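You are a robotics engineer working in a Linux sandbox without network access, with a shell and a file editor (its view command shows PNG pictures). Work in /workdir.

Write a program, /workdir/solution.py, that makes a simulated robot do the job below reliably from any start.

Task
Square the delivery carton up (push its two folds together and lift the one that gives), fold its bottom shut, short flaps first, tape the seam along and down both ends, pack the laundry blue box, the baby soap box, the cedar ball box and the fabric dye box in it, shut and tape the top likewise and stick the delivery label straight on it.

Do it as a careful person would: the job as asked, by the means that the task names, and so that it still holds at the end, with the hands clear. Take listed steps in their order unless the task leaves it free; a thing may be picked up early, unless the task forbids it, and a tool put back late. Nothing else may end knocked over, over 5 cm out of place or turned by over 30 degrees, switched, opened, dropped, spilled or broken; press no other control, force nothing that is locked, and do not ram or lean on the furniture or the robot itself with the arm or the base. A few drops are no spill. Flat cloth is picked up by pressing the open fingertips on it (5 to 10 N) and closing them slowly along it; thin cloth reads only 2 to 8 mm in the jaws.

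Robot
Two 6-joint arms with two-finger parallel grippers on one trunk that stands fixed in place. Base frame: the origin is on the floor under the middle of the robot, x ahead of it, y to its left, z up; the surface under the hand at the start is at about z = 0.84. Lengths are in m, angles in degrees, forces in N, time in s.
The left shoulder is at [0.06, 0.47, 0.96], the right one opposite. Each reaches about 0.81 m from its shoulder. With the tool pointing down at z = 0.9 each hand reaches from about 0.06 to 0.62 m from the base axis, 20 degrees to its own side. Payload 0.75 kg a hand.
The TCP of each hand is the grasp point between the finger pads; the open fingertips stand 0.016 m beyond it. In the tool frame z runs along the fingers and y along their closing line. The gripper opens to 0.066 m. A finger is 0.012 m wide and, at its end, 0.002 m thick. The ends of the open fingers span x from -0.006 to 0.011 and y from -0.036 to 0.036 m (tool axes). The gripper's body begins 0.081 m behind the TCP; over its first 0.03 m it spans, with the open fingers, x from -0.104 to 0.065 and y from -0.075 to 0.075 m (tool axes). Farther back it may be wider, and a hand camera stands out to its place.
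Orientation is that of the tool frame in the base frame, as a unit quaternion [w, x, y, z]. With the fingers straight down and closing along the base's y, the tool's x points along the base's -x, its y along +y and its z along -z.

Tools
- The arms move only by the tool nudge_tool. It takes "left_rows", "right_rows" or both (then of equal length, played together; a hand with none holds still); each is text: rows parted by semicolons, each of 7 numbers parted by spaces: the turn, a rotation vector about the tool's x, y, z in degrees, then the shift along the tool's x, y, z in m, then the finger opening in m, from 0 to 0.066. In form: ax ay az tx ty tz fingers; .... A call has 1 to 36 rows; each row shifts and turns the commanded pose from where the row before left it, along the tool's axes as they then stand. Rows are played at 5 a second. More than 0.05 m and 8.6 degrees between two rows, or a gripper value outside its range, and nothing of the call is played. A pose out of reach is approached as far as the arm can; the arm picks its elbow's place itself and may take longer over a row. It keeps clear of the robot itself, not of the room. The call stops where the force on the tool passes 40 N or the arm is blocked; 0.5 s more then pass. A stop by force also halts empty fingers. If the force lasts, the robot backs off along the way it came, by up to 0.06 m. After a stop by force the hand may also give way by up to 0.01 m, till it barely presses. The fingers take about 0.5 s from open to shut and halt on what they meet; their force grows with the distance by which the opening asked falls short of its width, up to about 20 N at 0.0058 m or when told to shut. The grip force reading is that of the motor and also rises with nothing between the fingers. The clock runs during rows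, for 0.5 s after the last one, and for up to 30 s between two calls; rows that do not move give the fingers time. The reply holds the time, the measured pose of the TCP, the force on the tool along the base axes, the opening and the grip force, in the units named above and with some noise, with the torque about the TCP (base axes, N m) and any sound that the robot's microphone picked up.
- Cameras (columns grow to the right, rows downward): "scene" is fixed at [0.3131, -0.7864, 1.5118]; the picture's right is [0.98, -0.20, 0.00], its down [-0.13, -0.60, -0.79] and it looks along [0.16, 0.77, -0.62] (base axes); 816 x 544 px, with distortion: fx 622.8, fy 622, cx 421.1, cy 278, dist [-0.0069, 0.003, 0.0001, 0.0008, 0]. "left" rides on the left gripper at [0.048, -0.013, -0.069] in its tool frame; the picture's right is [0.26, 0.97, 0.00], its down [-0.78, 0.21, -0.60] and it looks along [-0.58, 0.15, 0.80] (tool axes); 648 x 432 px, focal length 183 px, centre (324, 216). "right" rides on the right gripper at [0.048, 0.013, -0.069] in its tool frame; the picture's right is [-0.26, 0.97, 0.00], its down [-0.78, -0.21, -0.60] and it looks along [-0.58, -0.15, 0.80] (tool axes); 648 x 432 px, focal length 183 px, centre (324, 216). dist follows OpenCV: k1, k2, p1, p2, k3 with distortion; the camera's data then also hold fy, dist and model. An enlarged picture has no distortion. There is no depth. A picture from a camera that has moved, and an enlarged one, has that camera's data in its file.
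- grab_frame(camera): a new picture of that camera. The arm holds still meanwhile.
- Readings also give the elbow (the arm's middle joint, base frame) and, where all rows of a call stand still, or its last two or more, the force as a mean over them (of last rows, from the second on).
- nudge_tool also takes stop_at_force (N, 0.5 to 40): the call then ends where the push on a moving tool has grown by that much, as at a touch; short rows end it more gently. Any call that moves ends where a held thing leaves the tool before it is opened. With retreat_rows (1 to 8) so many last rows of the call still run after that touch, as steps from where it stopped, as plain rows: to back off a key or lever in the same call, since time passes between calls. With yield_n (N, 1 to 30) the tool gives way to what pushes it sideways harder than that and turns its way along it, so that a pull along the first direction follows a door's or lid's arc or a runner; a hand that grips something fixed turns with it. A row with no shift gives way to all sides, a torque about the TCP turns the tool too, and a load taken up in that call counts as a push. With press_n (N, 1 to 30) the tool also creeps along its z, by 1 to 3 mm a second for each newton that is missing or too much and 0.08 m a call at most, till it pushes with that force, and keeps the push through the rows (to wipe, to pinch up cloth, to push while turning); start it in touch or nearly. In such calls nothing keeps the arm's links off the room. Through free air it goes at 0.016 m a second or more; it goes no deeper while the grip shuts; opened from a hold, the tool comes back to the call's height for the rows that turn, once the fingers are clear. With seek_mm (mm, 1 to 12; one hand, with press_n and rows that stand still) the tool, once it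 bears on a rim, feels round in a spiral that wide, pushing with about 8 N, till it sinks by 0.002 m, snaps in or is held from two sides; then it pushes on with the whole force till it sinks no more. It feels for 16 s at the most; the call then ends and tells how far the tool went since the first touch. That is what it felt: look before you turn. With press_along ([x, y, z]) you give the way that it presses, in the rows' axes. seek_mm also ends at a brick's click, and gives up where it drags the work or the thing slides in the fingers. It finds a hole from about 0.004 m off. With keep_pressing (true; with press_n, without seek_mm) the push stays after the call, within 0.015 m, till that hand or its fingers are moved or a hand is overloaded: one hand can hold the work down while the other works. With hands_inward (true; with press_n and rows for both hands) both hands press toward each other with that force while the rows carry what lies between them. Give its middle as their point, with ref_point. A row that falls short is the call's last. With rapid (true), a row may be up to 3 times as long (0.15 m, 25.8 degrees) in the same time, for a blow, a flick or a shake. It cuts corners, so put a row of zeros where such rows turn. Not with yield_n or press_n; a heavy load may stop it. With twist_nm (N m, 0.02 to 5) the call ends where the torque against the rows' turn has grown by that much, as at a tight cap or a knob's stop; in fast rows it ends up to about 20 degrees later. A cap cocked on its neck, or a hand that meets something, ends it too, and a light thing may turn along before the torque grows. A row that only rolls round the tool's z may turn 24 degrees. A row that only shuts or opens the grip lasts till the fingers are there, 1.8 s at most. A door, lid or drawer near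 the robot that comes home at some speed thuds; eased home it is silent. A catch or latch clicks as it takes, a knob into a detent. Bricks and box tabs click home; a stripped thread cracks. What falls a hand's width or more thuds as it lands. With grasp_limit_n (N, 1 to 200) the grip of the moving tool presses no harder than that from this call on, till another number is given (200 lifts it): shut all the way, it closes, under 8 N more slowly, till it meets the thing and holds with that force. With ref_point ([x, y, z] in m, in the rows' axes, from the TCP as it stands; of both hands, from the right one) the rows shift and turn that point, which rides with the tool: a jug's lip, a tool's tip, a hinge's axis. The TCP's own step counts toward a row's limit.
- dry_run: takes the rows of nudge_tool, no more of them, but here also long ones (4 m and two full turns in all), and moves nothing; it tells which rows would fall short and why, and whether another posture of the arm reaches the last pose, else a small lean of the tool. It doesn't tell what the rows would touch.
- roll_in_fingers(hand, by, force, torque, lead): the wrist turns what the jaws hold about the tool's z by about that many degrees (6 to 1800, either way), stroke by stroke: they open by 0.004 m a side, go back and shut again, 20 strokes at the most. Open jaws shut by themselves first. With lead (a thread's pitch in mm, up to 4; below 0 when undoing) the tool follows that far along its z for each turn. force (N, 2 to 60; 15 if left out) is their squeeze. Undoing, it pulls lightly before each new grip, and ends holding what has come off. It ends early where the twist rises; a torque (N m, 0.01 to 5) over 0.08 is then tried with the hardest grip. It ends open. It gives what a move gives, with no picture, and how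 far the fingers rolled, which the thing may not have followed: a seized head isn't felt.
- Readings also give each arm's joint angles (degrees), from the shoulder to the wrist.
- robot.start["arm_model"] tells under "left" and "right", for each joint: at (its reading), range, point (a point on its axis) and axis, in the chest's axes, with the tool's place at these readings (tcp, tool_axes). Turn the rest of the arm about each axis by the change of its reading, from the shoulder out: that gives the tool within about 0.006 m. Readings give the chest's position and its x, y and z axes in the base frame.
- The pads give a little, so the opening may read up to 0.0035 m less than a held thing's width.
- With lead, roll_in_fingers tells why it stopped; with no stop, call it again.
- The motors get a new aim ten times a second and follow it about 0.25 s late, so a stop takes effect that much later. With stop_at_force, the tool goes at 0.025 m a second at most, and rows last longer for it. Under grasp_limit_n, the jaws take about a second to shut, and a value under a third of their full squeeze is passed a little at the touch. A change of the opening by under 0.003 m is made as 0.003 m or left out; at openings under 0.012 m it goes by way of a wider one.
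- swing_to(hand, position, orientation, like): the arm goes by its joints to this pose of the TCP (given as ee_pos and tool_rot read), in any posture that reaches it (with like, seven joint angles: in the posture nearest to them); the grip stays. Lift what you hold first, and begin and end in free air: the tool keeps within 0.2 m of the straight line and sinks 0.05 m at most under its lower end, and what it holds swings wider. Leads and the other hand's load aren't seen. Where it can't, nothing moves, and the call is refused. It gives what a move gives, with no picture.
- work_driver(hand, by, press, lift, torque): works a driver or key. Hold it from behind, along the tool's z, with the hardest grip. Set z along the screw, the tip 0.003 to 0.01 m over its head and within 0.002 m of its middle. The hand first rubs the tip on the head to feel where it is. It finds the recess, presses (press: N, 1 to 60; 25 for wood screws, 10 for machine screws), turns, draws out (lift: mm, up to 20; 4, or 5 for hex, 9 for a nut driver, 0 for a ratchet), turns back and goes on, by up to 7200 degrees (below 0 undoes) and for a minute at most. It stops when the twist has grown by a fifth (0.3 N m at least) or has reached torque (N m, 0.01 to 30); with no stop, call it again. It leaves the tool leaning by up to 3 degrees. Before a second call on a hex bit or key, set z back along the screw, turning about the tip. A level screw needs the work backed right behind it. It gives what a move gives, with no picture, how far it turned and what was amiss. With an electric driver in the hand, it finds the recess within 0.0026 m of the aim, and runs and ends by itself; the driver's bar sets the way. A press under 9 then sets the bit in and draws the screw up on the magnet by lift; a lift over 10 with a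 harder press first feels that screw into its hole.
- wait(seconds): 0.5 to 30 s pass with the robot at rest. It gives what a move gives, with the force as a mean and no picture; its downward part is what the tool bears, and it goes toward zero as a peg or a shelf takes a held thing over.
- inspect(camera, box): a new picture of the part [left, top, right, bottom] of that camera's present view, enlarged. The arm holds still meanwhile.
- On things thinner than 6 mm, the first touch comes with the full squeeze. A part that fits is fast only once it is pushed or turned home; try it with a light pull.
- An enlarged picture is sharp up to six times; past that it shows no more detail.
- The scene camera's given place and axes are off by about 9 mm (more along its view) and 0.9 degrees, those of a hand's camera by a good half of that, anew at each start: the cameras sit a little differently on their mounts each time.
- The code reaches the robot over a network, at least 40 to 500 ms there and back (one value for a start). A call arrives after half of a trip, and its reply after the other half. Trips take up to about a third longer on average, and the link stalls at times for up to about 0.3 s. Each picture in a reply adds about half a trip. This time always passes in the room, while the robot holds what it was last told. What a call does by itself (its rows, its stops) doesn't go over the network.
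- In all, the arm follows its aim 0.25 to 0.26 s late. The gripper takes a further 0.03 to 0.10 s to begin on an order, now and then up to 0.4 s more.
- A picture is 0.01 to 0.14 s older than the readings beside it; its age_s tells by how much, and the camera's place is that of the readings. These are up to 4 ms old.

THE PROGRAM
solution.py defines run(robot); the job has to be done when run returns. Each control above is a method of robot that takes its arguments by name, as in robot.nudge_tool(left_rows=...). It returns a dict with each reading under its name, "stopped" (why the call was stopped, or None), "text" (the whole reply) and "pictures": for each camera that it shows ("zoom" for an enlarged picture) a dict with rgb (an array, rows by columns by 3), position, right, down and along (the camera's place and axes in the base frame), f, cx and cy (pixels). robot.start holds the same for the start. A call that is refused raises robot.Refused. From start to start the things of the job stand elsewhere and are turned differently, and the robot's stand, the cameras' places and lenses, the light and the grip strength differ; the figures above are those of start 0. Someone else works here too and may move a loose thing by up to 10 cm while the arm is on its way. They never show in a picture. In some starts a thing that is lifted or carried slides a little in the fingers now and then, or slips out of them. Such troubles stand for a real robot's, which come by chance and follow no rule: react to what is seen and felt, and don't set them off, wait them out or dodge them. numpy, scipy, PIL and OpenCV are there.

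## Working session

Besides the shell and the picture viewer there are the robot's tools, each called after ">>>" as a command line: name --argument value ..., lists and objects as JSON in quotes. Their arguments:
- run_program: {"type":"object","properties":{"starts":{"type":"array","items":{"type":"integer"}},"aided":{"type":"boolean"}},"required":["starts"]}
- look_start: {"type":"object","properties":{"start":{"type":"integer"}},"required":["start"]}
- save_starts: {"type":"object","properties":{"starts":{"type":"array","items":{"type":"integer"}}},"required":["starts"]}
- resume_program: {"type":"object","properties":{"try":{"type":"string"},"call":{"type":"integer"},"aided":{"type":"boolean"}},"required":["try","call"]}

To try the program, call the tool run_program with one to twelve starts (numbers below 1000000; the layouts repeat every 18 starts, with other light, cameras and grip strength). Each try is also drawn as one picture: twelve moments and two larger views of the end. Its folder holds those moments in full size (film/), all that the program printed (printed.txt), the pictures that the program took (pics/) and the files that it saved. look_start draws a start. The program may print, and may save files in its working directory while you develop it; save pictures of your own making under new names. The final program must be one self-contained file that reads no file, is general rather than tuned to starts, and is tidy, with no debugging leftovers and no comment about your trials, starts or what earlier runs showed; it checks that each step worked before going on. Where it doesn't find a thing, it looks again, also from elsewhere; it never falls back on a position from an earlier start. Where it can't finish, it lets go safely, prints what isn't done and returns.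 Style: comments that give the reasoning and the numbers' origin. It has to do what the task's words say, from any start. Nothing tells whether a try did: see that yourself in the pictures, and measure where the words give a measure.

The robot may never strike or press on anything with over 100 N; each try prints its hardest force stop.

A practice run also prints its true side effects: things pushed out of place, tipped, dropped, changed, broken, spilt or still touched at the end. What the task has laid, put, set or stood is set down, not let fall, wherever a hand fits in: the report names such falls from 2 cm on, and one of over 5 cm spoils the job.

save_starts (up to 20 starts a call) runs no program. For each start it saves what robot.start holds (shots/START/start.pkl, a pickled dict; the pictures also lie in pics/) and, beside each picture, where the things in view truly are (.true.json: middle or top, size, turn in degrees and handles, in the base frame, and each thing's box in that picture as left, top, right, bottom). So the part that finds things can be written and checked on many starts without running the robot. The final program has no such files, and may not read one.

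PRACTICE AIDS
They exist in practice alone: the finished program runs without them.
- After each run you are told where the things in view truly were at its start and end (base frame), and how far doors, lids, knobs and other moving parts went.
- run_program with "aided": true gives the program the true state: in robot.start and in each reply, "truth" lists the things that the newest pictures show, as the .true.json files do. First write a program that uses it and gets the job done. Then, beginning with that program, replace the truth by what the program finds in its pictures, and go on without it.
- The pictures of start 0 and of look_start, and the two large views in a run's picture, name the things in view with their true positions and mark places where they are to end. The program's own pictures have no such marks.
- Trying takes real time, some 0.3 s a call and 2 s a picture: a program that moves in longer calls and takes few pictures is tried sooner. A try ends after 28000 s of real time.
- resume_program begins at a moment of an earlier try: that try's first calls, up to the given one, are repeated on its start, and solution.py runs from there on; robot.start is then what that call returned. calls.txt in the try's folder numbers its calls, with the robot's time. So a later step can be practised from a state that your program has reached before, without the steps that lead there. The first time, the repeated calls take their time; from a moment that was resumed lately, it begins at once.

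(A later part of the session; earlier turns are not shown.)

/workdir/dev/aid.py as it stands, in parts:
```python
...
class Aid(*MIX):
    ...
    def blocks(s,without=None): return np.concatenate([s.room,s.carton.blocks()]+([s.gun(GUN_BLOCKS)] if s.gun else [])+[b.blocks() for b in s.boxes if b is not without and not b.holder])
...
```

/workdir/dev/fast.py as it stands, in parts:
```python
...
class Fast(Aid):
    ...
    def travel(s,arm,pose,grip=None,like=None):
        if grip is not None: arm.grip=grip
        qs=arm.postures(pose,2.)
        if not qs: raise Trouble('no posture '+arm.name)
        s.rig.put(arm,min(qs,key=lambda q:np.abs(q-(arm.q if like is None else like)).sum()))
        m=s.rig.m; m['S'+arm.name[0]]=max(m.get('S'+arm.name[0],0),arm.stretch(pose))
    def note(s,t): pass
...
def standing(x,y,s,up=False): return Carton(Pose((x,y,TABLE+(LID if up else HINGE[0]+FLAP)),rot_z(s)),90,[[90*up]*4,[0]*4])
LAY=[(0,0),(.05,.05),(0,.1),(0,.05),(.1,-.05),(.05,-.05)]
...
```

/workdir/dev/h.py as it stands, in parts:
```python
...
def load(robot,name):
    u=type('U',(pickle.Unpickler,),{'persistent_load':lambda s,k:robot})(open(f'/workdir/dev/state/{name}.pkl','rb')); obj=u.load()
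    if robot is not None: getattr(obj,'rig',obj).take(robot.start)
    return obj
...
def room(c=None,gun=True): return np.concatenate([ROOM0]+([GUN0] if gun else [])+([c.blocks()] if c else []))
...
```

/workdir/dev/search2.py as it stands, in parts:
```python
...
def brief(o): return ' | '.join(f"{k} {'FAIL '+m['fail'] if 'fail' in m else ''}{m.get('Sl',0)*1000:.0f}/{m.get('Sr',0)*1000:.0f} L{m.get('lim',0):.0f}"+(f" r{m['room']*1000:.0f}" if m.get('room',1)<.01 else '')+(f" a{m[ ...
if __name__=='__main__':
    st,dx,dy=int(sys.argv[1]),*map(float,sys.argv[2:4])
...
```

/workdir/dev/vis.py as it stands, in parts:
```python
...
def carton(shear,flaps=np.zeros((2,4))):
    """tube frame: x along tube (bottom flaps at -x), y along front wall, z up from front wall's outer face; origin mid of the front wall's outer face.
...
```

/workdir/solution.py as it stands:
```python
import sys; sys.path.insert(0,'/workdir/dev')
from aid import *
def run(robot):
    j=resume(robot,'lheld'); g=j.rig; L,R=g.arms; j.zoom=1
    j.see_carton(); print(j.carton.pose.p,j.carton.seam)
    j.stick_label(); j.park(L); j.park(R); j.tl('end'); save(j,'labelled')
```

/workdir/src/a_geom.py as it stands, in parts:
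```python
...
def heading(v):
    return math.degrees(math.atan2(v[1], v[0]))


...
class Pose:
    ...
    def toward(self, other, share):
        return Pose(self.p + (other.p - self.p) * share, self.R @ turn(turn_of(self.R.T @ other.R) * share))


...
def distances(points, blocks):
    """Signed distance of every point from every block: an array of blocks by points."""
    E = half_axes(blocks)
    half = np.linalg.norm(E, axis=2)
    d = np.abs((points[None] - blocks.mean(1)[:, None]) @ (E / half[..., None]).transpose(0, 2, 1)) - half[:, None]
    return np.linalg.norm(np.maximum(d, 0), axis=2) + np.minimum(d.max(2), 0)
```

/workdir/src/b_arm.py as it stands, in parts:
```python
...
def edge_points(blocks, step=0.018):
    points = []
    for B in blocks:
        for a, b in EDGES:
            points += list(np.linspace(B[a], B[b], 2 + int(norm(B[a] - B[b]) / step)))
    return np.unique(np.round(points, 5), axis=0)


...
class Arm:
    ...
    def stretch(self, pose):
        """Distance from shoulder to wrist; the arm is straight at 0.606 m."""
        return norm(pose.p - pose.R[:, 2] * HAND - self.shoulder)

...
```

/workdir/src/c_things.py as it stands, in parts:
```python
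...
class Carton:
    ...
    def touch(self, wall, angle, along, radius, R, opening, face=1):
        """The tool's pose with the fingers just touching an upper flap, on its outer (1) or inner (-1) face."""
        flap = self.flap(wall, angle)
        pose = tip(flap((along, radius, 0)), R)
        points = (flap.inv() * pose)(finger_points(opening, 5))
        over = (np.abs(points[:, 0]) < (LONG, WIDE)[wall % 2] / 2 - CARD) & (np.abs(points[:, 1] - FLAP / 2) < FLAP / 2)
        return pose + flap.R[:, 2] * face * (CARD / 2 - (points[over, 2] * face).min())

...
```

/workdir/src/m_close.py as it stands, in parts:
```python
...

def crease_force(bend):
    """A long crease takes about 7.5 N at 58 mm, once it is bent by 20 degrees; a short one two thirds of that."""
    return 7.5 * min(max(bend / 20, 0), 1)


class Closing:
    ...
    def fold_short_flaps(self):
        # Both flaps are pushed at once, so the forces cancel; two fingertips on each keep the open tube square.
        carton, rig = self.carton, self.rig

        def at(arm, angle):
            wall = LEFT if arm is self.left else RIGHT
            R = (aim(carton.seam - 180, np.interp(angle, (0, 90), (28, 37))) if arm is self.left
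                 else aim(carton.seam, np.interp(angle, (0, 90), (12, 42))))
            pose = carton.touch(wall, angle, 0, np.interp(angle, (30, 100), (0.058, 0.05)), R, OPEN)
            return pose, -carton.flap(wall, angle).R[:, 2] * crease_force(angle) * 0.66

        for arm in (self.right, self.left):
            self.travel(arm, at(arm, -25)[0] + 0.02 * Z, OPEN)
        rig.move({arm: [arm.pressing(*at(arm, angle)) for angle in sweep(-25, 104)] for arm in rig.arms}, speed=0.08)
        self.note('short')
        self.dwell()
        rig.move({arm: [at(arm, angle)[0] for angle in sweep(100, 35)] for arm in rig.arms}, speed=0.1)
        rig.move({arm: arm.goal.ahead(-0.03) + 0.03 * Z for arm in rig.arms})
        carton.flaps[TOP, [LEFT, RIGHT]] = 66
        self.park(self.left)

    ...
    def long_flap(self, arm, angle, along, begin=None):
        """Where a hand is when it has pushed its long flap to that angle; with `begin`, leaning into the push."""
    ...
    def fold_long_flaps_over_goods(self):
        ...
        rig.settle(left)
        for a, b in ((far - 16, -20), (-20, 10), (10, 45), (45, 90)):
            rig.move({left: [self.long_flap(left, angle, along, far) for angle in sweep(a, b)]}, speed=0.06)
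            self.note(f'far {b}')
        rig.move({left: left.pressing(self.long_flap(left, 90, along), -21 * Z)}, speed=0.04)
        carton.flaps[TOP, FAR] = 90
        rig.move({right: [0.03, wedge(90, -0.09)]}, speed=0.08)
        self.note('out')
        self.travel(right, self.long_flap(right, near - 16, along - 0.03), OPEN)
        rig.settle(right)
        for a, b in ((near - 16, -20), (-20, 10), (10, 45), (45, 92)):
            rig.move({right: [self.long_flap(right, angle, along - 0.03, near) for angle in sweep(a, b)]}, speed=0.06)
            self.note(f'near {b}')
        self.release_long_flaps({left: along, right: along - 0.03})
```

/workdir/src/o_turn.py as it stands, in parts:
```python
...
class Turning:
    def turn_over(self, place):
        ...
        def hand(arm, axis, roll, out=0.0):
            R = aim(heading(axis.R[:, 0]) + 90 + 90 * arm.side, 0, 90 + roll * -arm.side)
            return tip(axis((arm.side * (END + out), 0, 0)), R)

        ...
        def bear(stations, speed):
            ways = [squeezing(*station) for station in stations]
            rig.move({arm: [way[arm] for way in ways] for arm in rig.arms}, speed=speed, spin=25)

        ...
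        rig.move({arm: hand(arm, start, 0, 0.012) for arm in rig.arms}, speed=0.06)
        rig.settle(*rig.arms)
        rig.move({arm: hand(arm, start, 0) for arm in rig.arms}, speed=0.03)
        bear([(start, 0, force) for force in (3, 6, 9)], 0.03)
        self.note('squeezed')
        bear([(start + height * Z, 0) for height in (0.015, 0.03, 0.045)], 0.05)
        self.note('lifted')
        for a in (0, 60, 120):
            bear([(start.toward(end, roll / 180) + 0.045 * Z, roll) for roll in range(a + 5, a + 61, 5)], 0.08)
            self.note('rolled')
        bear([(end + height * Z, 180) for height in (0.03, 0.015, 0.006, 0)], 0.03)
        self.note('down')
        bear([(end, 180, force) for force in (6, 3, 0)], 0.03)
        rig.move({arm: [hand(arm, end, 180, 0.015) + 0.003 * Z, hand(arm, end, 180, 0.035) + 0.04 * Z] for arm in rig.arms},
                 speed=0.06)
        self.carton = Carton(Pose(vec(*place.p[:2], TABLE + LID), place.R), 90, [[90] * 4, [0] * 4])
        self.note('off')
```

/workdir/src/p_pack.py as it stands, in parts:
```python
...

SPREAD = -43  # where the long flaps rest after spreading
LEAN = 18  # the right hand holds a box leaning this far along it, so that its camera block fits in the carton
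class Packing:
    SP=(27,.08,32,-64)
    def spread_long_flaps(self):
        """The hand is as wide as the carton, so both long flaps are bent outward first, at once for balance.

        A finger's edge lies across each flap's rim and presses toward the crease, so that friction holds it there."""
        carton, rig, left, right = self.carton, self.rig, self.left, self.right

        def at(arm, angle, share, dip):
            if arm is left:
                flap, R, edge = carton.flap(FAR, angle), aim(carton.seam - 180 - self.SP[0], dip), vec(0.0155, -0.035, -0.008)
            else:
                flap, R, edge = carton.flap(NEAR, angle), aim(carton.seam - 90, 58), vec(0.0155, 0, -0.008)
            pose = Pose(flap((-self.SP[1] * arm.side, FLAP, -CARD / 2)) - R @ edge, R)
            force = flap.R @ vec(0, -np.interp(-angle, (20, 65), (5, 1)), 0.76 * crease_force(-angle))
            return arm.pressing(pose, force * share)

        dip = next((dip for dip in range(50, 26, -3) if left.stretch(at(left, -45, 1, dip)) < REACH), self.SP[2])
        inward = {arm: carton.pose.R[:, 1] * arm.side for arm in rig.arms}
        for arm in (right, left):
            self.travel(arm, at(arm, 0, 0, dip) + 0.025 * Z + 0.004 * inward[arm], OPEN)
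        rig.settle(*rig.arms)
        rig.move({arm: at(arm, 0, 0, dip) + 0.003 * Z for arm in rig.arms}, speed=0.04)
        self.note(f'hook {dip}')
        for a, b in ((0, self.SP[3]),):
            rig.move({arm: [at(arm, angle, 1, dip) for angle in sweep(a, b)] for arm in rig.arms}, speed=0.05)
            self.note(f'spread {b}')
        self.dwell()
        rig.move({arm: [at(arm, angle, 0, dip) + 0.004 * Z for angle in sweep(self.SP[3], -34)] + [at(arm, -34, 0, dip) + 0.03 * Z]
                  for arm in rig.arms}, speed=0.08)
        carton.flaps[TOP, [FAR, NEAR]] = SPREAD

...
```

```bash
cd /workdir; python3 - <<'E'
s=open('src/p_pack.py').read()
s=s.replace("aim(carton.seam - 180 - self.SP[0], dip)","aim(carton.seam - 207, dip)").replace("(-self.SP[1] * arm.side, FLAP","(-0.082 * arm.side, FLAP").replace("range(50, 26, -3) if left.stretch(at(left, -45, 1, dip)) < REACH), self.SP[2])","range(50, 32, -3) if left.stretch(at(left, -45, 1, dip)) < REACH), 32)").replace("self.SP[3]","-58").replace("    SP=(27,.08,32,-64)\n","").replace("SPREAD = -43","SPREAD = -39").replace("-34","-30")
open('src/p_pack.py','w').write(s)
s=open('src/m_close.py').read()
s=s.replace("""                 else aim(carton.seam, np.interp(angle, (0, 90), (12, 42))))
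            pose = carton.touch(wall, angle, 0, np.interp(angle, (30, 100), (0.058, 0.05)), R, OPEN)""",
"""                 else aim(min(carton.seam, WRIST_LIMIT if taped else 180), np.interp(angle, (0, 90), (12, 42))))
            pose = carton.touch(wall, angle, 0, np.interp(angle, (30, 100), (0.058, 0.05)), R, grip[arm])""")
s=s.replace("""        carton, rig = self.carton, self.rig

        def at(arm, angle):
            wall = LEFT""","""        carton, rig = self.carton, self.rig
        taped = carton.flaps[BOTTOM, NEAR] > 45
        grip = {self.left: OPEN, self.right: 0.012 if taped else OPEN}

        def at(arm, angle):
            wall = LEFT""").replace("self.travel(arm, at(arm, -25)[0] + 0.02 * Z, OPEN)","self.travel(arm, at(arm, -25)[0] + 0.02 * Z, grip[arm])")
s=s.replace("def crease_force","WRIST_LIMIT = 117  # the level right hand turns no farther left than this, beside the carton\n\n\ndef crease_force")
s=s.replace("""        self.travel(right, self.long_flap(right, near - 16, along - 0.03), OPEN)""","""        self.travel(right, self.long_flap(right, near - 16, along - 0.03), OPEN, like=vec(60, 0, 120, -40, 40, 50))""")
open('src/m_close.py','w').write(s)
s=open('src/o_turn.py').read()
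s=s.replace("""            R = aim(heading(axis.R[:, 0]) + 90 + 90 * arm.side, 0, 90 + roll * -arm.side)
""","""            seam = heading(axis.R[:, 0])
            R = aim(seam + 180 if arm is self.left else min(seam, max(carton.seam, WRIST_LIMIT)), 0, 90 - roll * arm.side)
""")
s=s.replace("""            bear([(start.toward(end, roll / 180) + 0.045 * Z, roll) for roll in range(a + 5, a + 61, 5)], 0.08)
            self.note('rolled')
""","""            bear([(start + 0.045 * Z, roll) for roll in range(a + 5, a + 61, 5)], 0.08)
            self.note('rolled')
        # With the jaws upright again, the carton can turn between them as on hinges.
        bear([(start.toward(end, share) + 0.045 * Z, 180) for share in np.linspace(0, 1, 7)[1:]], 0.06)
""")
open('src/o_turn.py','w').write(s)
E
cd dev; cat > search3.py <<'E'
from search2 import *
import search2
from multiprocessing import Pool
def cost(o):
    c=0
    for k,m in o.items():
        if 'fail' in m: return 999
        c+=sum(max(0,m.get(t,0)*1000-545)**2/20 for t in('Sl','Sr'))+max(0,12-m.get('lim',99))**2/3+max(0,12-1000*m.get('room',1))**2/6+max(0,15-1000*m.get('arms',1))**2/6
    return c
def one(a):
    st,dx,dy,x,y,s=a; j=Fast(dx,dy); c=standing(x,y,s)
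    g=distances(edge_points(c.blocks()),j.room[2:4]).min()
    if g<.008: return 999,a,''
    o=(stage1,stage2)[st-1](dx,dy,x,y,s); return cost(o),a,brief(o)+' board %.0f'%(g*1000)
if __name__=='__main__':
  st=int(sys.argv[1])
  with Pool(2) as P:
    for dx,dy in LAY:
        A=[(st,dx,dy,round(.27+dx+e,3),y,s) for e in ((.06,.085,.11) if dx<.1 else (.06,.07)) for y in (-.2,-.185,-.17,-.155,-.14,-.125,-.11) for s in ((114,118,122) if st==1 else (122,128,134,140))]
        r=sorted(P.map(one,A),key=lambda t:t[0]); print(dx,dy)
        for c,a,b in r[:3]: print('  %.0f'%c,a[3:],b)
E
time python3 search3.py 1;  python3 search3.py 2
```

```text
0 0
  3 (0.38, -0.155, 122) stand 0/522 L23 | short 507/538 L11 | crease 0/537 L44 | long 537/396 L38 | tape 543/544 L25 | flip 377/513 L10 board 50
  3 (0.355, -0.155, 122) stand 0/511 L23 | short 498/515 L12 | crease 0/528 L44 | long 520/390 L41 | tape 549/547 L25 | flip 368/488 L11 r9 board 50
  10 (0.38, -0.14, 122) stand 0/530 L22 | short 495/540 L12 | crease 0/548 L42 | long 527/405 L40 | tape 546/558 L22 | flip 364/514 L11 board 35
0.05 0.05
  45 (0.38, -0.155, 122) stand 0/522 L23 | short 507/538 L11 | crease 0/537 L44 | long 537/396 L38 | tape 543/544 L25 | flip 377/513 L10 r-4 board 54
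  52 (0.38, -0.14, 122) stand 0/530 L22 | short 495/540 L12 | crease 0/548 L42 | long 527/405 L40 | tape 546/558 L22 | flip 364/514 L11 r-4 board 69
  70 (0.405, -0.155, 122) stand 0/535 L21 | short 517/560 L9 | crease 0/548 L43 | long 554/407 L34 | tape 553/542 L25 | flip 388/538 L8 r-4 board 54
0 0.1
  46 (0.38, -0.14, 122) stand 0/530 L22 | short 495/540 L12 | crease 0/548 L42 | long 527/405 L40 | tape 546/558 L22 | flip 364/514 L11 r-3 board 19
  58 (0.355, -0.14, 122) stand 0/521 L23 | short 485/517 L14 | crease 0/539 L43 | long 510/398 L43 | tape 552/561 L22 | flip 354/489 L12 r-4 board 19
  77 (0.38, -0.125, 122) stand 0/539 L21 | short 482/542 L14 | crease 0/559 L40 | long 518/416 L43 | tape 550/572 L18 | flip 350/514 L12 r-1 board 34
0 0.05
  18 (0.38, -0.155, 122) stand 0/522 L23 | short 507/538 L11 | crease 0/537 L44 | long 537/396 L38 | tape 543/544 L25 | flip 377/513 L10 r2 board 54
  23 (0.38, -0.14, 122) stand 0/530 L22 | short 495/540 L12 | crease 0/548 L42 | long 527/405 L40 | tape 546/558 L22 | flip 364/514 L11 r3 board 69
  31 (0.38, -0.17, 122) stand 0/515 L23 | short 520/536 L9 | crease 0/527 L45 | long 546/388 L35 | tape 541/530 L28 | flip 391/513 L8 r0 board 39
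0.1 -0.05
  78 (0.43, -0.17, 118) stand 0/542 L21 | short 541/564 L10 | crease 0/556 L41 | long 561/429 L33 | tape 571/552 L23 | flip 412/542 L9 board 15
  101 (0.43, -0.185, 118) stand 0/535 L21 | short 553/564 L8 | crease 0/546 L43 | long 559/424 L34 | tape 580/538 L22 | flip 425/542 L8 board 30
  119 (0.43, -0.17, 122) stand 0/541 L21 | short 541/582 L6 | crease 0/549 L43 | long 554/418 L35 | tape 552/528 L27 | flip 412/563 L5 board 15
0.05 -0.05
  8 (0.38, -0.17, 122) stand 0/515 L23 | short 520/536 L9 | crease 0/527 L45 | long 546/388 L35 | tape 541/530 L28 | flip 391/513 L8 board 15
  9 (0.405, -0.17, 118) stand 0/528 L22 | short 529/542 L11 | crease 0/545 L43 | long 553/413 L35 | tape 552/552 L23 | flip 400/517 L10 board 15
  13 (0.38, -0.185, 118) stand 0/508 L24 | short 531/519 L11 | crease 0/523 L45 | long 558/391 L34 | tape 552/539 L27 | flip 402/493 L10 board 30
0 0
  0 (0.33, -0.11, 134) spread 504/412 L51 | stow 0/534 L23 | short 441/479 L26 | long 434/494 L18 | tape 496/512 L21 | label 474/476 L37 board 9
  0 (0.33, -0.125, 134) spread 515/401 L49 | stow 0/523 L25 | short 455/477 L25 | long 447/484 L16 a15 | tape 509/497 L23 | label 488/470 L36 board 23
  0 (0.33, -0.125, 128) spread 528/413 L44 | stow 0/526 L23 | short 445/465 L25 | long 451/485 L19 a15 | tape 501/530 L17 | label 473/454 L41 board 21
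0.05 0.05
  23 (0.38, -0.11, 128) spread 550/438 L38 | stow 0/564 L17 | short 448/515 L23 | long 466/520 L24 a15 | tape 505/541 L15 r8 | label 473/499 L37 board 56
  27 (0.38, -0.125, 128) spread 559/427 L36 | stow 0/553 L20 | short 461/514 L22 | long 477/511 L21 a15 | tape 517/526 L18 r3 | label 486/493 L36 board 71
  31 (0.38, -0.155, 140) spread 552/386 L41 | stow 0/531 L24 | short 508/535 L19 | long 494/493 L5 a15 | tape 546/512 L15 r4 | label 542/515 L26 board 59
0 0.1
  26 (0.33, -0.11, 134) spread 504/412 L51 | stow 0/534 L23 | short 441/479 L26 | long 434/494 L18 | tape 496/512 L21 r-0 | label 474/476 L37 board 52
  26 (0.355, -0.11, 134) spread 518/418 L47 | stow 0/547 L21 | short 448/503 L25 | long 446/506 L19 a15 | tape 503/508 L21 r-0 | label 479/496 L34 board 52
  37 (0.33, -0.11, 128) spread 518/425 L46 | stow 0/538 L21 | short 431/466 L26 | long 439/495 L22 a15 | tape 488/545 L14 r-3 | label 460/460 L41 board 50
0 0.05
  0 (0.33, -0.11, 134) spread 504/412 L51 | stow 0/534 L23 | short 441/479 L26 | long 434/494 L18 | tape 496/512 L21 | label 474/476 L37 board 58
  0 (0.355, -0.11, 134) spread 518/418 L47 | stow 0/547 L21 | short 448/503 L25 | long 446/506 L19 a15 | tape 503/508 L21 | label 479/496 L34 board 58
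  3 (0.33, -0.125, 134) spread 515/401 L49 | stow 0/523 L25 | short 455/477 L25 | long 447/484 L16 a15 | tape 509/497 L23 r8 | label 488/470 L36 board 73
0.1 -0.05
  99 (0.43, -0.17, 134) spread 567/407 L31 | stow 0/556 L20 | short 528/572 L14 | long 535/515 L4 a14 | tape 553/527 L16 | label 555/536 L24 board 18
  103 (0.43, -0.185, 128) spread 583/407 L23 | stow 0/544 L24 | short 535/561 L13 | long 554/507 L18 a14 | tape 546/494 L8 | label 557/516 L28 board 31
  110 (0.43, -0.185, 134) spread 569/398 L30 | stow 0/548 L21 | short 541/572 L13 | long 547/508 L6 a14 | tape 553/529 L10 | label 568/532 L24 board 33
0.05 -0.05
  16 (0.38, -0.17, 128) spread 563/396 L33 | stow 0/521 L26 | short 502/512 L18 | long 514/484 L15 a14 | tape 541/481 L16 | label 527/478 L34 board 16
  19 (0.38, -0.155, 140) spread 552/386 L41 | stow 0/531 L24 | short 508/535 L19 | long 494/493 L5 a15 | tape 546/512 L15 | label 542/515 L26 board 17
  20 (0.38, -0.17, 122) spread 564/408 L28 | stow 0/525 L24 | short 497/499 L18 | long 524/485 L18 a14 | tape 551/515 L20 | label 517/462 L36 board 15
real	1m18.927s
user	1m58.496s
sys	0m0.275s
```

```bash
cd /workdir
ls runs/016_start0/pics | head -20; python3 - <<'E'
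import cv2,numpy as np,glob
ims=[cv2.resize(cv2.imread(f'/workdir/shots/{k}/pics/000_scene.png'),(408,272),interpolation=cv2.INTER_AREA) for k in (1,2,3,4,5,7,8,9,10,12,14,17)]
cv2.imwrite('/tmp/m.png',np.vstack([np.hstack(ims[i:i+4]) for i in (0,4,8)]))
E
```

```text
000_left.json
000_left.png
000_right.json
000_right.png
000_scene.json
000_scene.png
002_right.json
002_right.png
008_right.json
008_right.png
012_scene.json
012_scene.png
013_right.json
013_right.png
```

View /tmp/m.png

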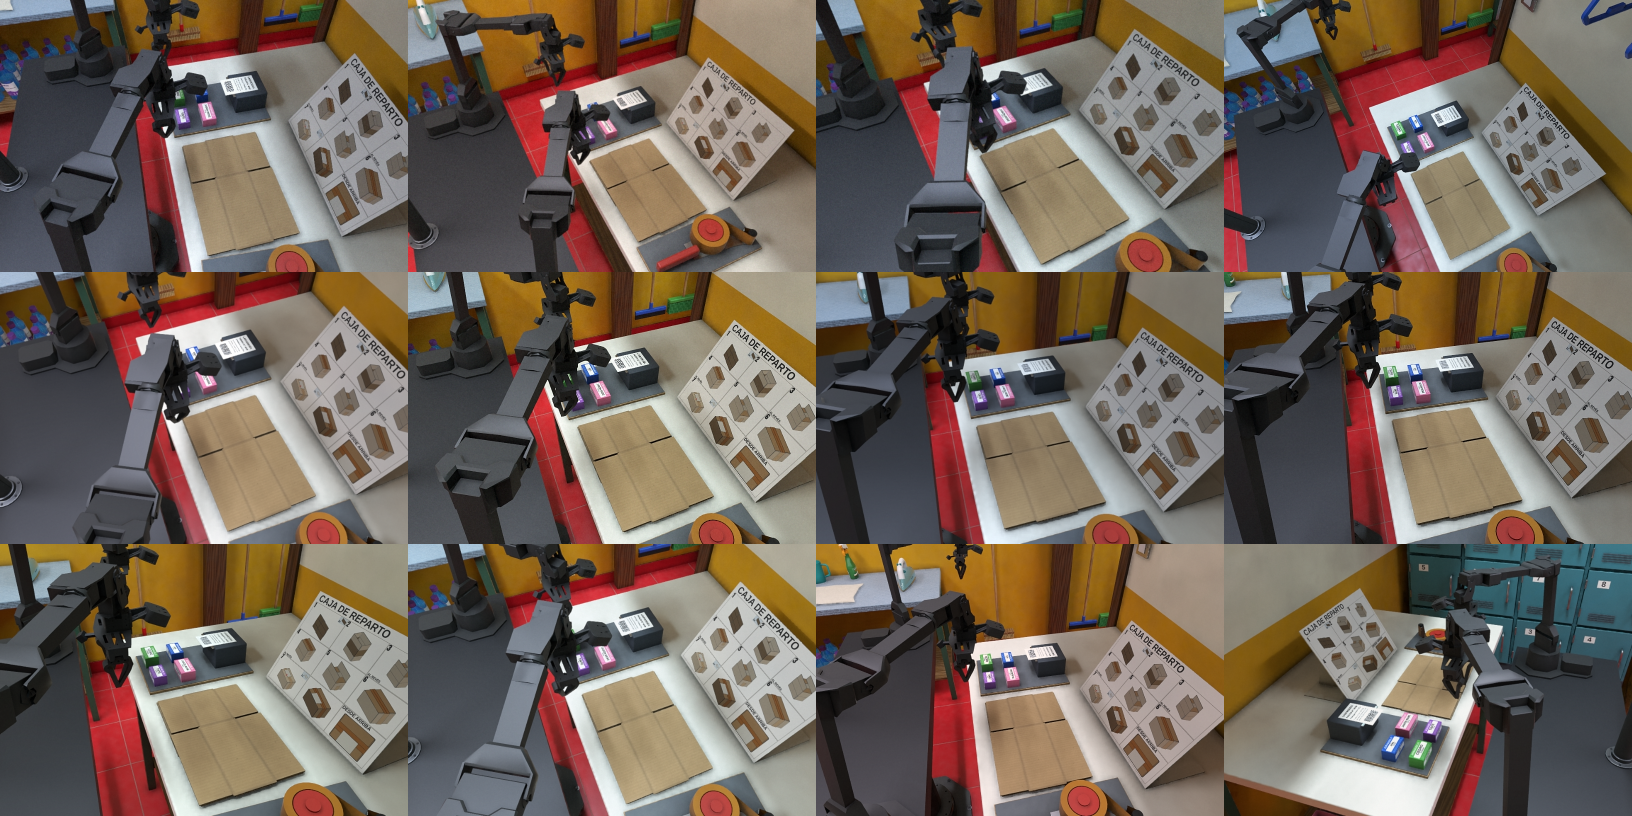

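```bash
cd /workdir; cat dev/vis.py dev/cal2.py; cat runs/009_start0/solution.py; cat start0/pics/000_right.json; cat start0/pics/000_scene.json
```

```text
from lib import *
from scipy.optimize import least_squares
from scipy.ndimage import map_coordinates, gaussian_filter1d
TH=.0035
CORN=np.array([[i,j,k] for i in(-1,1) for j in(-1,1) for k in(-1,1)],float)
EDG=[(a,b) for a in range(8) for b in range(a+1,8) if np.abs(CORN[a]-CORN[b]).sum()==2]
def box(c,R,size): return np.asarray(c)+(CORN*np.asarray(size)/2)@R.T
def carton(shear,flaps=np.zeros((2,4))):
    """tube frame: x along tube (bottom flaps at -x), y along front wall, z up from front wall's outer face; origin mid of the front wall's outer face.
    walls order: front,right,back,left. flaps[0]=bottom,[1]=top"""
    a=math.radians(shear); s=A(0,-.15*math.cos(a),.15*math.sin(a))
    P=[A(0,.11,TH),A(0,-.11,TH),A(0,-.11,TH)+s,A(0,.11,TH)+s]; out=[]
    for i in range(4):
        p,q=P[i],P[(i+1)%4]; t=unit(q-p); n=np.cross(X,t); L=np.linalg.norm(q-p); m=(p+q)/2+n*TH/2
        h=.0505 if i%2==0 else .0467
        out.append(box(m,np.column_stack([X,t,n]),(2*h,L,TH)))
        for e,sg in enumerate((-1,1)):
            f=math.radians(flaps[e][i]); d=sg*X*math.cos(f)-n*math.sin(f)
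            out.append(box(m+sg*X*h+d*.038,np.column_stack([d,t,np.cross(d,t)]),(.076,L-.007,TH)))
    return np.array(out)
class Cam:
    def __init__(s,pic,p=None,R=None):
        s.p=np.asarray(pic['position'],float) if p is None else p
        s.R=Rot.from_matrix(np.column_stack([pic['right'],pic['down'],pic['along']])).as_matrix() if R is None else R
        s.pic=pic; s.rgb=pic['rgb']; s.H,s.W=s.rgb.shape[:2]; s.dist=pic.get('dist')
    def moved(s,d): return Cam(s.pic,s.p+d[:3],ex(d[3:])@s.R)
    def proj(s,P):
        Q=(np.asarray(P)-s.p)@s.R; z=np.maximum(Q[...,2],1e-3); x,y=Q[...,0]/z,Q[...,1]/z
        if s.dist is not None:
            k1,k2,p1,p2,k3=s.dist; r=np.minimum(x*x+y*y,2); g=1+r*(k1+r*(k2+r*k3)); x,y=x*g+2*p1*x*y+p2*(r+2*x*x),y*g+p1*(r+2*y*y)+2*p2*x*y
        return np.stack([s.pic['cx']-.5+s.pic['f']*x,s.pic['cy']-.5+s.pic.get('fy',s.pic['f'])*y],-1)
    def depth(s,P): return (np.asarray(P)-s.p)@s.R[:,2]
def hits(o,P,boxes,tmax=np.inf):
    """does ray o->P (to tmax times its length) pass through any box"""
    c=boxes.mean(1); E=np.stack([boxes[:,4]-boxes[:,0],boxes[:,2]-boxes[:,0],boxes[:,1]-boxes[:,0]],1)/2; E=E/(E*E).sum(2,keepdims=True)
    a=np.einsum('bij,bj->bi',E,o-c)[:,None]; d=np.einsum('bij,nj->bni',E,P-o); d=np.where(np.abs(d)<1e-9,1e-9,d)
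    t0,t1=(-1-a)/d,(1-a)/d; lo=np.minimum(t0,t1).max(2); hi=np.maximum(t0,t1).min(2)
    return ((lo<hi)&(hi>0)&(lo<tmax)).any(0)
def outline(cam,boxes,step=.008):
    """silhouette samples: index (box,a,b,t) and outward image normal"""
    idx=[]
    for i,B in enumerate(boxes):
        for a,b in EDG:
            n=int(np.linalg.norm(B[a]-B[b])/step)
            idx+=[(i,a,b,(k+.5)/n) for k in range(n)]
    idx=np.array(idx); P=at(boxes,idx); I=idx[:,:3].astype(int); T=boxes[I[:,0],I[:,2]]-boxes[I[:,0],I[:,1]]
    N=np.cross(T,P-cam.p); N/=np.linalg.norm(N,axis=1)[:,None]
    h1,h2=hits(cam.p,P+N*.0003,boxes),hits(cam.p,P-N*.0003,boxes); N[h1]*=-1
    uv=cam.proj(P); ok=(h1!=h2)&(cam.depth(P)>.02)&(uv>3).all(1)&(uv<[cam.W-4,cam.H-4]).all(1)
    ok[ok]&=~hits(cam.p,(P+N*.006)[ok],boxes)
    t=cam.proj(P+T*.001)-uv; n=np.column_stack([t[:,1],-t[:,0]]); n/=np.linalg.norm(n,axis=1)[:,None]+1e-12
    n*=np.sign(((cam.proj(P+N*.001)-uv)*n).sum(1))[:,None]
    return idx[ok],n[ok]
def at(boxes,idx):
    I=idx[:,:3].astype(int); t=idx[:,3:]; return boxes[I[:,0],I[:,1]]*(1-t)+boxes[I[:,0],I[:,2]]*t
def warm(rgb):
    f=cv2.GaussianBlur(rgb.astype(np.float32),(0,0),.7); return (f[...,0]-f[...,2])/(f.sum(2)+15),f.mean(2)
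def search(cam,uv,n,rng):
    if '_w' not in cam.pic: cam.pic['_w']=warm(cam.rgb)
    w,lum=cam.pic['_w']; s=np.arange(-rng-4,rng+4.1,.5); t=n[:,::-1]*[1,-1]
    def prof(im): return np.mean([map_coordinates(im,np.moveaxis((uv+t*k)[:,None]+n[:,None]*s[None,:,None],-1,0)[::-1],order=1,mode='nearest') for k in(-1.5,0,1.5)],0)
    W,L=prof(w),prof(lum); G=-gaussian_filter1d(W,1.5,axis=1,order=1)[:,8:-8]
    ins,outs=W[:,2:-14],W[:,14:-2]; Lo=L[:,14:-2]; Li=L[:,2:-14]
    G=G*(ins>.07)*(ins<.3)*(outs<.6*ins)*(Lo>40)*(Li>40)
    k=np.clip(G.argmax(1),1,G.shape[1]-2); r=np.arange(len(k)); a,b,c=G[r,k-1],G[r,k],G[r,k+1]
    d=s[8:-8][k]+.25*(a-c)/np.minimum(a-2*b+c,-1e-9)*((a>0)&(c>0)); return uv+n*np.clip(d,-rng,rng)[:,None],b>.008
def fitcam(cam,boxes,rngs=(24,12,5,3)):
    c0=cam; x=np.zeros(6)
    for rng in rngs:
        idx,n=outline(cam,boxes); P=at(boxes,idx); q,ok=search(cam,cam.proj(P),n,rng); P,q,n=P[ok],q[ok],n[ok]
        if len(P)<20: return None
        f=lambda x: np.r_[((c0.moved(x).proj(P)-q)*n).sum(1),x[:3]/.05,x[3:]/.2]
        x=least_squares(f,x,loss='cauchy',f_scale=rng/6,x_scale=.01).x; cam=c0.moved(x)
    r=f(x)[:-6]; return cam,P,q,n,r
def draw(cam,boxes,im=None,col=(0,255,0)):
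    im=cam.rgb[:,:,::-1].copy() if im is None else im
    for B in boxes:
        if cam.depth(B).min()<.01: continue
        uv=(cam.proj(B)*8).astype(int)
        for a,b in EDG: cv2.line(im,tuple(map(int,uv[a])),tuple(map(int,uv[b])),col,1,cv2.LINE_AA,3)
    return im
def chain(h,q):
    R=np.eye(3); o=SH[h].copy(); fr=[]
    for j,(ax,off) in enumerate(((Z,0*X),(Y,0*X),(Y,A(.0595,0,.3)),(Z,A(0,0,.2)),(Y,A(0,0,.1)),(Z,A(0,0,.07)))):
        o=o+R@off; R=R@ex(ax*math.radians(q[j])); fr.append((o,R,R@ax))
    return fr,o+R[:,2]*.13,R
MASS=[(1,.80,A(.02,0,.227)),(2,.39,A(0,0,.105)),(3,.27,A(0,0,.05)),(4,.13,A(0,0,.047)),(5,.60,A(-.015,0,.045))]
def gravity(h,q,load=0,at=None):
    fr,p,R=chain(h,q); t=np.zeros(6)
    for l,m,c in MASS+([(5,load,A(0,0,.13)+(0 if at is None else at))] if load else []):
        P=fr[l][0]+fr[l][1]@c
        for j in range(l+1): t[j]+=np.cross(P-fr[j][0],-9.81*m*Z)@fr[j][2]
    return t
def fingermask(pic):
    g=cv2.GaussianBlur(pic['rgb'].astype(np.float32),(0,0),1.5); return g
import sys,glob; sys.path.insert(0,'/workdir/dev')
from vis import *
OUT=[]
for f in sorted(glob.glob('/workdir/runs/009*/log.pkl')):
    D=pickle.load(open(f,'rb')); B=carton(2)+A(D['c'][0],D['c'][1]+.075,.84)
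    for h in HANDS:
        L=[e for e in D['log'] if e['h']==h]; E=[]
        for i,e in enumerate(L):
            if e['pic'] is not None: e['dq']=e['q']-L[i-1]['q']; E.append(e)
        # finger mask: pixels that stay dark in every picture
        mx=np.percentile([cv2.GaussianBlur(e['pic']['rgb'],(0,0),1.5).astype(float).mean(2) for e in E],90,axis=0)
        sd=np.std([warm(e['pic']['rgb'])[0] for e in E],axis=0); mask=cv2.dilate(cv2.morphologyEx((sd<.035).astype(np.uint8),cv2.MORPH_OPEN,np.ones((3,3))),np.ones((11,11)))
        cv2.imwrite(f'/tmp/mask_{h}.png',mask*255)
        for e in E:
            c=Cam(e['pic']); e['c']=c; p,R=fk(h,e['q'])[:2]; e['mp']=e['R'].T@(c.p-e['p']); e['mR']=e['R'].T@c.R; e['tau']=gravity(h,e['q'])
            e['dp']=c.p-(p+R@e['mp']); e['dR']=c.R@(R@e['mR']).T
        def camof(e,x):
            dq=x[:6]+np.r_[0,x[12:17]]*e['tau']+np.r_[0,x[17:22]]*np.tanh(e['tau']/A(1,.2,.2,.05,.05,.01))+x[22:28]*np.sign(e['dq'])
            _,p,R=chain(h,e['q']+dq); return Cam(e['pic'],p+R@(e['mp']+x[6:9]/1000)+e['dp'],e['dR']@R@ex(np.radians(x[9:12]))@e['mR'])
        sig=np.r_[[2]*6,[4]*3,[.6]*3,.3,.4,2,2,5,[.5]*5,[.3]*6]
        x=np.zeros(28)
        for rng in (22,12,6,3):
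            for e in E:
                cam=camof(e,x); idx,n=outline(cam,B,.012); P=at(B,idx); uv=cam.proj(P); q,ok=search(cam,uv,n,rng)
                qi=np.clip(q.astype(int),0,[647,431]); ok&=mask[qi[:,1],qi[:,0]]==0; e['obs']=(P[ok],q[ok],n[ok])
            def res(x): return [((camof(e,x).proj(e['obs'][0])-e['obs'][1])*e['obs'][2]).sum(1) for e in E]
            x=least_squares(lambda x:np.r_[np.concatenate(res(x))/3,x/sig*rng/6],x,loss='cauchy',f_scale=rng/10,max_nfev=12).x
        r=np.concatenate(res(x))
        print(f.split('/')[-2],h,'med|r| %.2f rms %.2f n %d'%(np.median(np.abs(r)),r.std(),len(r)))
        print('  off',x[:6].round(2),'mount',x[6:12].round(1),'\n  k',x[12:17].round(2),'bl',x[17:22].round(2),'dir',x[22:].round(2))
        d=np.array([np.r_[(chain(h,e['q']+x[:6]+np.r_[0,x[12:17]]*e['tau']+np.r_[0,x[17:22]]*np.sign(e['tau']))[1]-fk(h,e['q'])[0])*1000] for e in E]); print('  tcp err',d.mean(0).round(1),d.std(0).round(1))
        OUT.append((f,h,x,[{k:v for k,v in e.items() if k not in('pic','c')} for e in E]))
pickle.dump(OUT,open('/workdir/dev/obs.pkl','wb'))
import sys; sys.path.insert(0,'/workdir/dev')
from lib import *
def run(robot):
    b=Bot(robot); rng=np.random.default_rng(int(abs(b.pos['left'][0])*1e4)); log=[]
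    c=np.array(b.truth['carton left wall']['centre'])+A(0,-.11,0)
    def rec(h,kind,pic=None):
        r=b.last
        log.append(dict(h=h,kind=kind,cmd=b.cmd[h],q=b.q[h],p=b.pos[h],R=b.R[h],F=b.F[h],T=np.array(r.get(h+'_torque',[0,0,0])),pic=pic,g=b.g[h]))
    park={'left':(A(.25,.42,1.1),DOWN),'right':(A(.25,-.5,1.1),DOWN)}
    for h in HANDS: b.swing(h,*park[h])
    sc=b.pic()
    for h in HANDS:
        k=0
        while k<22:
            p=c+A(rng.uniform(-.15,.08),rng.uniform(-.2,.25),rng.uniform(.18,.3)); R=aim(rng.uniform(-120,120),rng.uniform(5,110),rng.choice([0,0,90,-90,180])+rng.uniform(-30,30))
            s=ik(h,p,R)
            if not s or reach(h,p,R)>.585 or abs(s[0][4])<12 or abs(s[0][3])>140 or abs(s[0][5])>150 or s[0][4]>110: continue
            cam=p+R@A(.048,0,-.069); al=R@A(-.58,.15*(1 if h=='left' else -1),.8)
            if unit(c-cam)@al<.8: continue
            try: b.swing(h,p,R,like=s[0])
            except robot.Refused: continue
            k+=1; rec(h,'swing')
            for j in range(2):
                q=s[0]+rng.choice([-1,1],6)*A(3,3.5,4.5,6,6,6)*rng.uniform(.8,1.2); p1,R1=fk(h,q)[:2]
                if j: p1,R1=p,R
                if p1[2]<1.0: continue
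                b.go(**{h:(p1,R1)},v=.08,hold=1); last=b.last; rec(h,'nudge')
            pic=b.pic(h); log[-1]['pic']=pic
        b.swing(h,*park[h])
    pickle.dump(dict(log=log,c=c,scene=sc,truth=b.truth),open('log.pkl','wb'))
{"position": [0.2242, -0.0892, 1.1822], "right": [0.253, 0.9674, -0.0117], "down": [0.7791, -0.1966, 0.5952], "along": [0.5735, -0.1597, -0.8034], "f": 182.7, "cx": 324.0, "cy": 216.0, "age_s": 0.026}{"position": [0.3131, -0.7864, 1.5118], "right": [0.9788, -0.2047, 0.0], "down": [-0.126, -0.6023, -0.7883], "along": [0.1614, 0.7716, -0.6153], "f": 622.8, "cx": 421.1, "cy": 278.0, "fy": 622.0, "dist": [-0.0069, 0.003, 0.0001, 0.0008, 0], "model": "radial", "age_s": 0.059}
```

>>> save_starts --starts '[18,19,20,21,22,23,24,25,26,27,28,29,30,31,32,33,34,35]'

```text
shots/18: start.pkl, pics/000_scene.true.json, pics/000_right.true.json, pics/000_left.true.json
shots/19: start.pkl, pics/000_scene.true.json, pics/000_right.true.json, pics/000_left.true.json
shots/20: start.pkl, pics/000_scene.true.json, pics/000_right.true.json, pics/000_left.true.json
shots/21: start.pkl, pics/000_scene.true.json, pics/000_right.true.json, pics/000_left.true.json
shots/22: start.pkl, pics/000_scene.true.json, pics/000_right.true.json, pics/000_left.true.json
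shots/23: start.pkl, pics/000_scene.true.json, pics/000_right.true.json, pics/000_left.true.json
shots/24: start.pkl, pics/000_scene.true.json, pics/000_right.true.json, pics/000_left.true.json
shots/25: start.pkl, pics/000_scene.true.json, pics/000_right.true.json, pics/000_left.true.json
shots/26: start.pkl, pics/000_scene.true.json, pics/000_right.true.json, pics/000_left.true.json
shots/27: start.pkl, pics/000_scene.true.json, pics/000_right.true.json, pics/000_left.true.json
shots/28: start.pkl, pics/000_scene.true.json, pics/000_right.true.json, pics/000_left.true.json
shots/29: start.pkl, pics/000_scene.true.json, pics/000_right.true.json, pics/000_left.true.json
shots/30: start.pkl, pics/000_scene.true.json, pics/000_right.true.json, pics/000_left.true.json
shots/31: start.pkl, pics/000_scene.true.json, pics/000_right.true.json, pics/000_left.true.json
shots/32: start.pkl, pics/000_scene.true.json, pics/000_right.true.json, pics/000_left.true.json
shots/33: start.pkl, pics/000_scene.true.json, pics/000_right.true.json, pics/000_left.true.json
shots/34: start.pkl, pics/000_scene.true.json, pics/000_right.true.json, pics/000_left.true.json
shots/35: start.pkl, pics/000_scene.true.json, pics/000_right.true.json, pics/000_left.true.json
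```

```bash
cd /workdir; python3 - <<'E'
import pickle,numpy as np,json,sys
sys.path.insert(0,'dev'); from h import *
for k in range(36):
    s=pickle.load(open(f'shots/{k}/start.pkl','rb')); p=s['pictures']['scene']
    T={}
    for c in ('scene','left','right'):
        d=json.load(open(f'shots/{k}/pics/000_{c}.true.json')); d=d if isinstance(d,list) else d.get('things',d)
        for t in d: T[t['name']]=t
    c=T.get('delivery carton left wall',{}).get('centre'); g=T.get('red tape gun',{})
    print(k,np.round(p['position'],2),round(p['f']),'C',c and (round(c[0],3),round(c[1]-.11,3),c[2]),'gun',g.get('centre'),g.get('yaw'),'L',np.round(s['left_ee_pos'],2),'R',np.round(s['right_ee_pos'],2))
E
python3 dev/cal2.py 2>&1 | head -24
```

```text
0 [ 0.31 -0.79  1.51] 623 C (0.445, -0.19, 0.848) gun None None L [0.32 0.16 1.06] R [ 0.27 -0.1   1.11]
1 [ 0.28 -0.63  1.66] 640 C (0.445, -0.19, 0.848) gun None None L [0.32 0.16 1.1 ] R [ 0.28 -0.09  1.06]
2 [ 0.06 -0.78  1.86] 739 C (0.495, -0.14, 0.848) gun None None L [0.34 0.24 1.1 ] R [ 0.28 -0.08  1.06]
3 [ 0.13 -0.54  1.6 ] 668 C (0.445, -0.09, 0.848) gun None None L [0.29 0.21 1.12] R [ 0.29 -0.04  1.06]
4 [ 0.33 -0.48  1.84] 510 C (0.545, -0.24, 0.848) gun None None L [0.35 0.69 1.05] R [ 0.31 -0.18  1.1 ]
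5 [ 0.22 -0.51  1.7 ] 650 C (0.445, -0.14, 0.848) gun None None L [0.3  0.19 1.14] R [ 0.28 -0.06  1.06]
6 [-0.04 -0.89  2.27] 739 C (0.445, -0.09, 0.848) gun None None L [0.29 0.2  1.12] R [ 0.28 -0.06  1.09]
7 [ 0.17 -0.67  1.6 ] 664 C (0.445, -0.19, 0.848) gun None None L [0.33 0.14 1.06] R [ 0.27 -0.11  1.06]
8 [ 0.24 -0.77  1.53] 666 C (0.445, -0.19, 0.848) gun None None L [0.31 0.17 1.06] R [ 0.27 -0.1   1.06]
9 [ 0.26 -0.76  1.5 ] 646 C (0.445, -0.19, 0.848) gun None None L [0.27 0.1  1.1 ] R [ 0.27 -0.09  1.06]
10 [ 0.23 -0.73  1.47] 680 C (0.495, -0.14, 0.848) gun None None L [0.31 0.17 1.1 ] R [ 0.27 -0.1   1.06]
11 [ 0.1  -0.63  1.58] 663 C (0.444, -0.142, 0.848) gun None None L [0.35 0.24 1.09] R [ 0.27 -0.1   1.09]
12 [ 0.21 -0.57  1.68] 649 C (0.445, -0.19, 0.848) gun None None L [0.32 0.15 1.06] R [ 0.26 -0.13  1.11]
13 [ 0.22 -0.64  1.62] 634 C (0.445, -0.19, 0.848) gun None None L [0.26 0.13 1.09] R [ 0.27 -0.1   1.06]
14 [ 0.35 -0.8   1.55] 571 C (0.495, -0.24, 0.848) gun None None L [0.35 0.69 1.05] R [ 0.32 -0.14  1.06]
15 [ 0.26 -0.54  1.69] 644 C (0.445, -0.14, 0.848) gun None None L [0.34 0.24 1.06] R [ 0.28 -0.09  1.06]
16 [ 0.04 -0.99  1.72] 739 C (0.445, -0.19, 0.848) gun None None L [0.32 0.15 1.06] R [ 0.33 -0.14  1.06]
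17 [0.08 0.92 1.63] 739 C (0.445, -0.19, 0.848) gun None None L [0.27 0.11 1.06] R [ 0.31 -0.17  1.06]
18 [-0.09 -0.94  1.74] 739 C (0.445, -0.19, 0.848) gun None None L [0.33 0.72 1.05] R [ 0.31 -0.17  1.06]
19 [ 0.23 -0.75  1.52] 655 C (0.445, -0.19, 0.848) gun None None L [0.31 0.17 1.06] R [ 0.32 -0.16  1.1 ]
20 [ 0.19 -0.59  1.6 ] 650 C (0.495, -0.14, 0.848) gun None None L [0.29 0.2  1.11] R [ 0.28 -0.08  1.06]
21 [ 0.13 -0.68  1.95] 739 C (0.445, -0.09, 0.848) gun None None L [0.36 0.22 1.06] R [ 0.29 -0.04  1.06]
22 [ 0.27 -0.64  1.65] 612 C (0.545, -0.24, 0.848) gun None None L [0.27 0.11 1.06] R [ 0.31 -0.18  1.06]
23 [ 0.08 -0.64  1.52] 681 C (0.445, -0.14, 0.848) gun None None L [0.32 0.16 1.09] R [ 0.27 -0.1   1.09]
24 [ 0.22 -0.49  1.69] 663 C (0.445, -0.09, 0.848) gun None None L [0.36 0.22 1.06] R [ 0.28 -0.08  1.11]
25 [-0.11  0.7   1.78] 630 C (0.445, -0.19, 0.848) gun None None L [0.33 0.72 1.05] R [ 0.32 -0.14  1.06]
26 [-0.31  0.64  2.31] 739 C (0.445, -0.19, 0.848) gun None None L [0.31 0.17 1.12] R [ 0.33 -0.14  1.06]
27 [ 0.26 -0.72  1.55] 641 C (0.445, -0.19, 0.848) gun None None L [0.26 0.13 1.1 ] R [ 0.33 -0.14  1.06]
28 [ 0.25 -0.74  1.46] 650 C (0.495, -0.14, 0.848) gun None None L [0.31 0.17 1.12] R [ 0.28 -0.08  1.06]
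29 [-0.17  0.92  2.09] 739 C (0.444, -0.142, 0.848) gun None None L [0.3  0.75 1.09] R [ 0.28 -0.07  1.1 ]
30 [-0.07  0.63  1.83] 739 C (0.445, -0.19, 0.848) gun None None L [0.33 0.72 1.05] R [ 0.27 -0.11  1.06]
31 [ 0.27 -0.69  1.58] 628 C (0.445, -0.19, 0.848) gun None None L [0.31 0.17 1.06] R [ 0.27 -0.1   1.1 ]
32 [ 0.18 -1.02  1.81] 739 C (0.495, -0.24, 0.848) gun None None L [0.27 0.11 1.06] R [ 0.36 -0.21  1.06]
33 [ 0.16 -0.46  1.72] 668 C (0.445, -0.14, 0.848) gun None None L [0.32 0.16 1.06] R [ 0.28 -0.06  1.06]
34 [ 0.28 -0.71  1.55] 584 C (0.445, -0.19, 0.848) gun None None L [0.33 0.72 1.05] R [ 0.31 -0.16  1.06]
35 [-0.05  0.63  1.84] 572 C (0.445, -0.19, 0.848) gun None None L [0.33 0.72 1.05] R [ 0.27 -0.1   1.06]
009_start0 left med|r| 0.30 rms 1.16 n 1960
  off [ 1.61 -1.07  0.99 -5.06  0.08  0.64] mount [-0.3 -1.7 -2.7  0.5  0.   0.1] 
  k [ 0.05 -0.11  0.13 -0.43 -2.22] bl [-0.04  0.04  0.02  0.11  0.14] dir [ 0.   -0.02 -0.   -0.01  0.03  0.05]
  tcp err [5.7 6.8 6. ] [ 5.5  3.8 10.5]
009_start0 right med|r| 0.26 rms 0.49 n 1871
  off [ 0.57 -1.1   1.19 -0.99 -1.71 -1.75] mount [-5.4 -2.6  5.3 -0.2 -0.3 -0.1] 
  k [ 0.04 -0.02  0.48  0.1   5.82] bl [-0.04  0.04  0.01 -0.02 -0.23] dir [ 0.   -0.02 -0.02  0.02  0.01  0.02]
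  tcp err [-0.6  0.9  0.3] [1.2 1.3 1.9]
009_start3 left med|r| 0.24 rms 0.41 n 1772
  off [-0.21  0.46  0.78  0.88  0.17 -2.75] mount [ 6.5 -6.  -1.9  0.5 -0.2 -0. ] 
  k [-0.04 -0.26 -0.47 -0.21 -2.38] bl [ 0.03  0.03 -0.01  0.03  0.08] dir [0.   0.01 0.02 0.   0.02 0.  ]
  tcp err [-0.  -0.  -2.4] [1.  1.  0.7]
009_start3 right med|r| 0.36 rms 0.61 n 1960
  off [ 1.72  0.29  1.16 -4.25 -0.97  4.18] mount [-0.8 -1.6  2.7  0.3  0.6  0.1] 
  k [ 0.01 -0.38 -0.78 -0.05  2.12] bl [ 0.02  0.04  0.11 -0.08 -0.14] dir [-0.01 -0.04 -0.04 -0.04 -0.03  0.01]
  tcp err [ 2.1  4.1 -0.4] [3.5 3.4 6.2]
009_start8 left med|r| 0.19 rms 0.34 n 2021
  off [-0.47  0.56 -0.67  2.35  2.13 -2.6 ] mount [ 1.1  0.9 -4.1  0.2  0.4 -0.1] 
  k [-0.03  0.05 -0.05  0.13 -0.67] bl [ 0.03 -0.03  0.02 -0.03  0.01] dir [-0.01 -0.02 -0.01 -0.02  0.01  0.  ]
  tcp err [-1.7  2.4 -0.8] [4.2 3.1 4.7]
009_start8 right med|r| 0.25 rms 0.39 n 1884
  off [ 0.53 -0.95  1.94 -0.69 -0.74  2.5 ] mount [-1.7  3.   6.3 -0.1  0.4  0. ] 
  k [ 0.07 -0.44  0.35  0.77  1.28] bl [-0.04  0.03  0.    0.01 -0.09] dir [-0.01  0.01 -0.    0.02 -0.03 -0.02]
  tcp err [-1.6  1.1  1.4] [0.7 0.8 1.3]
```

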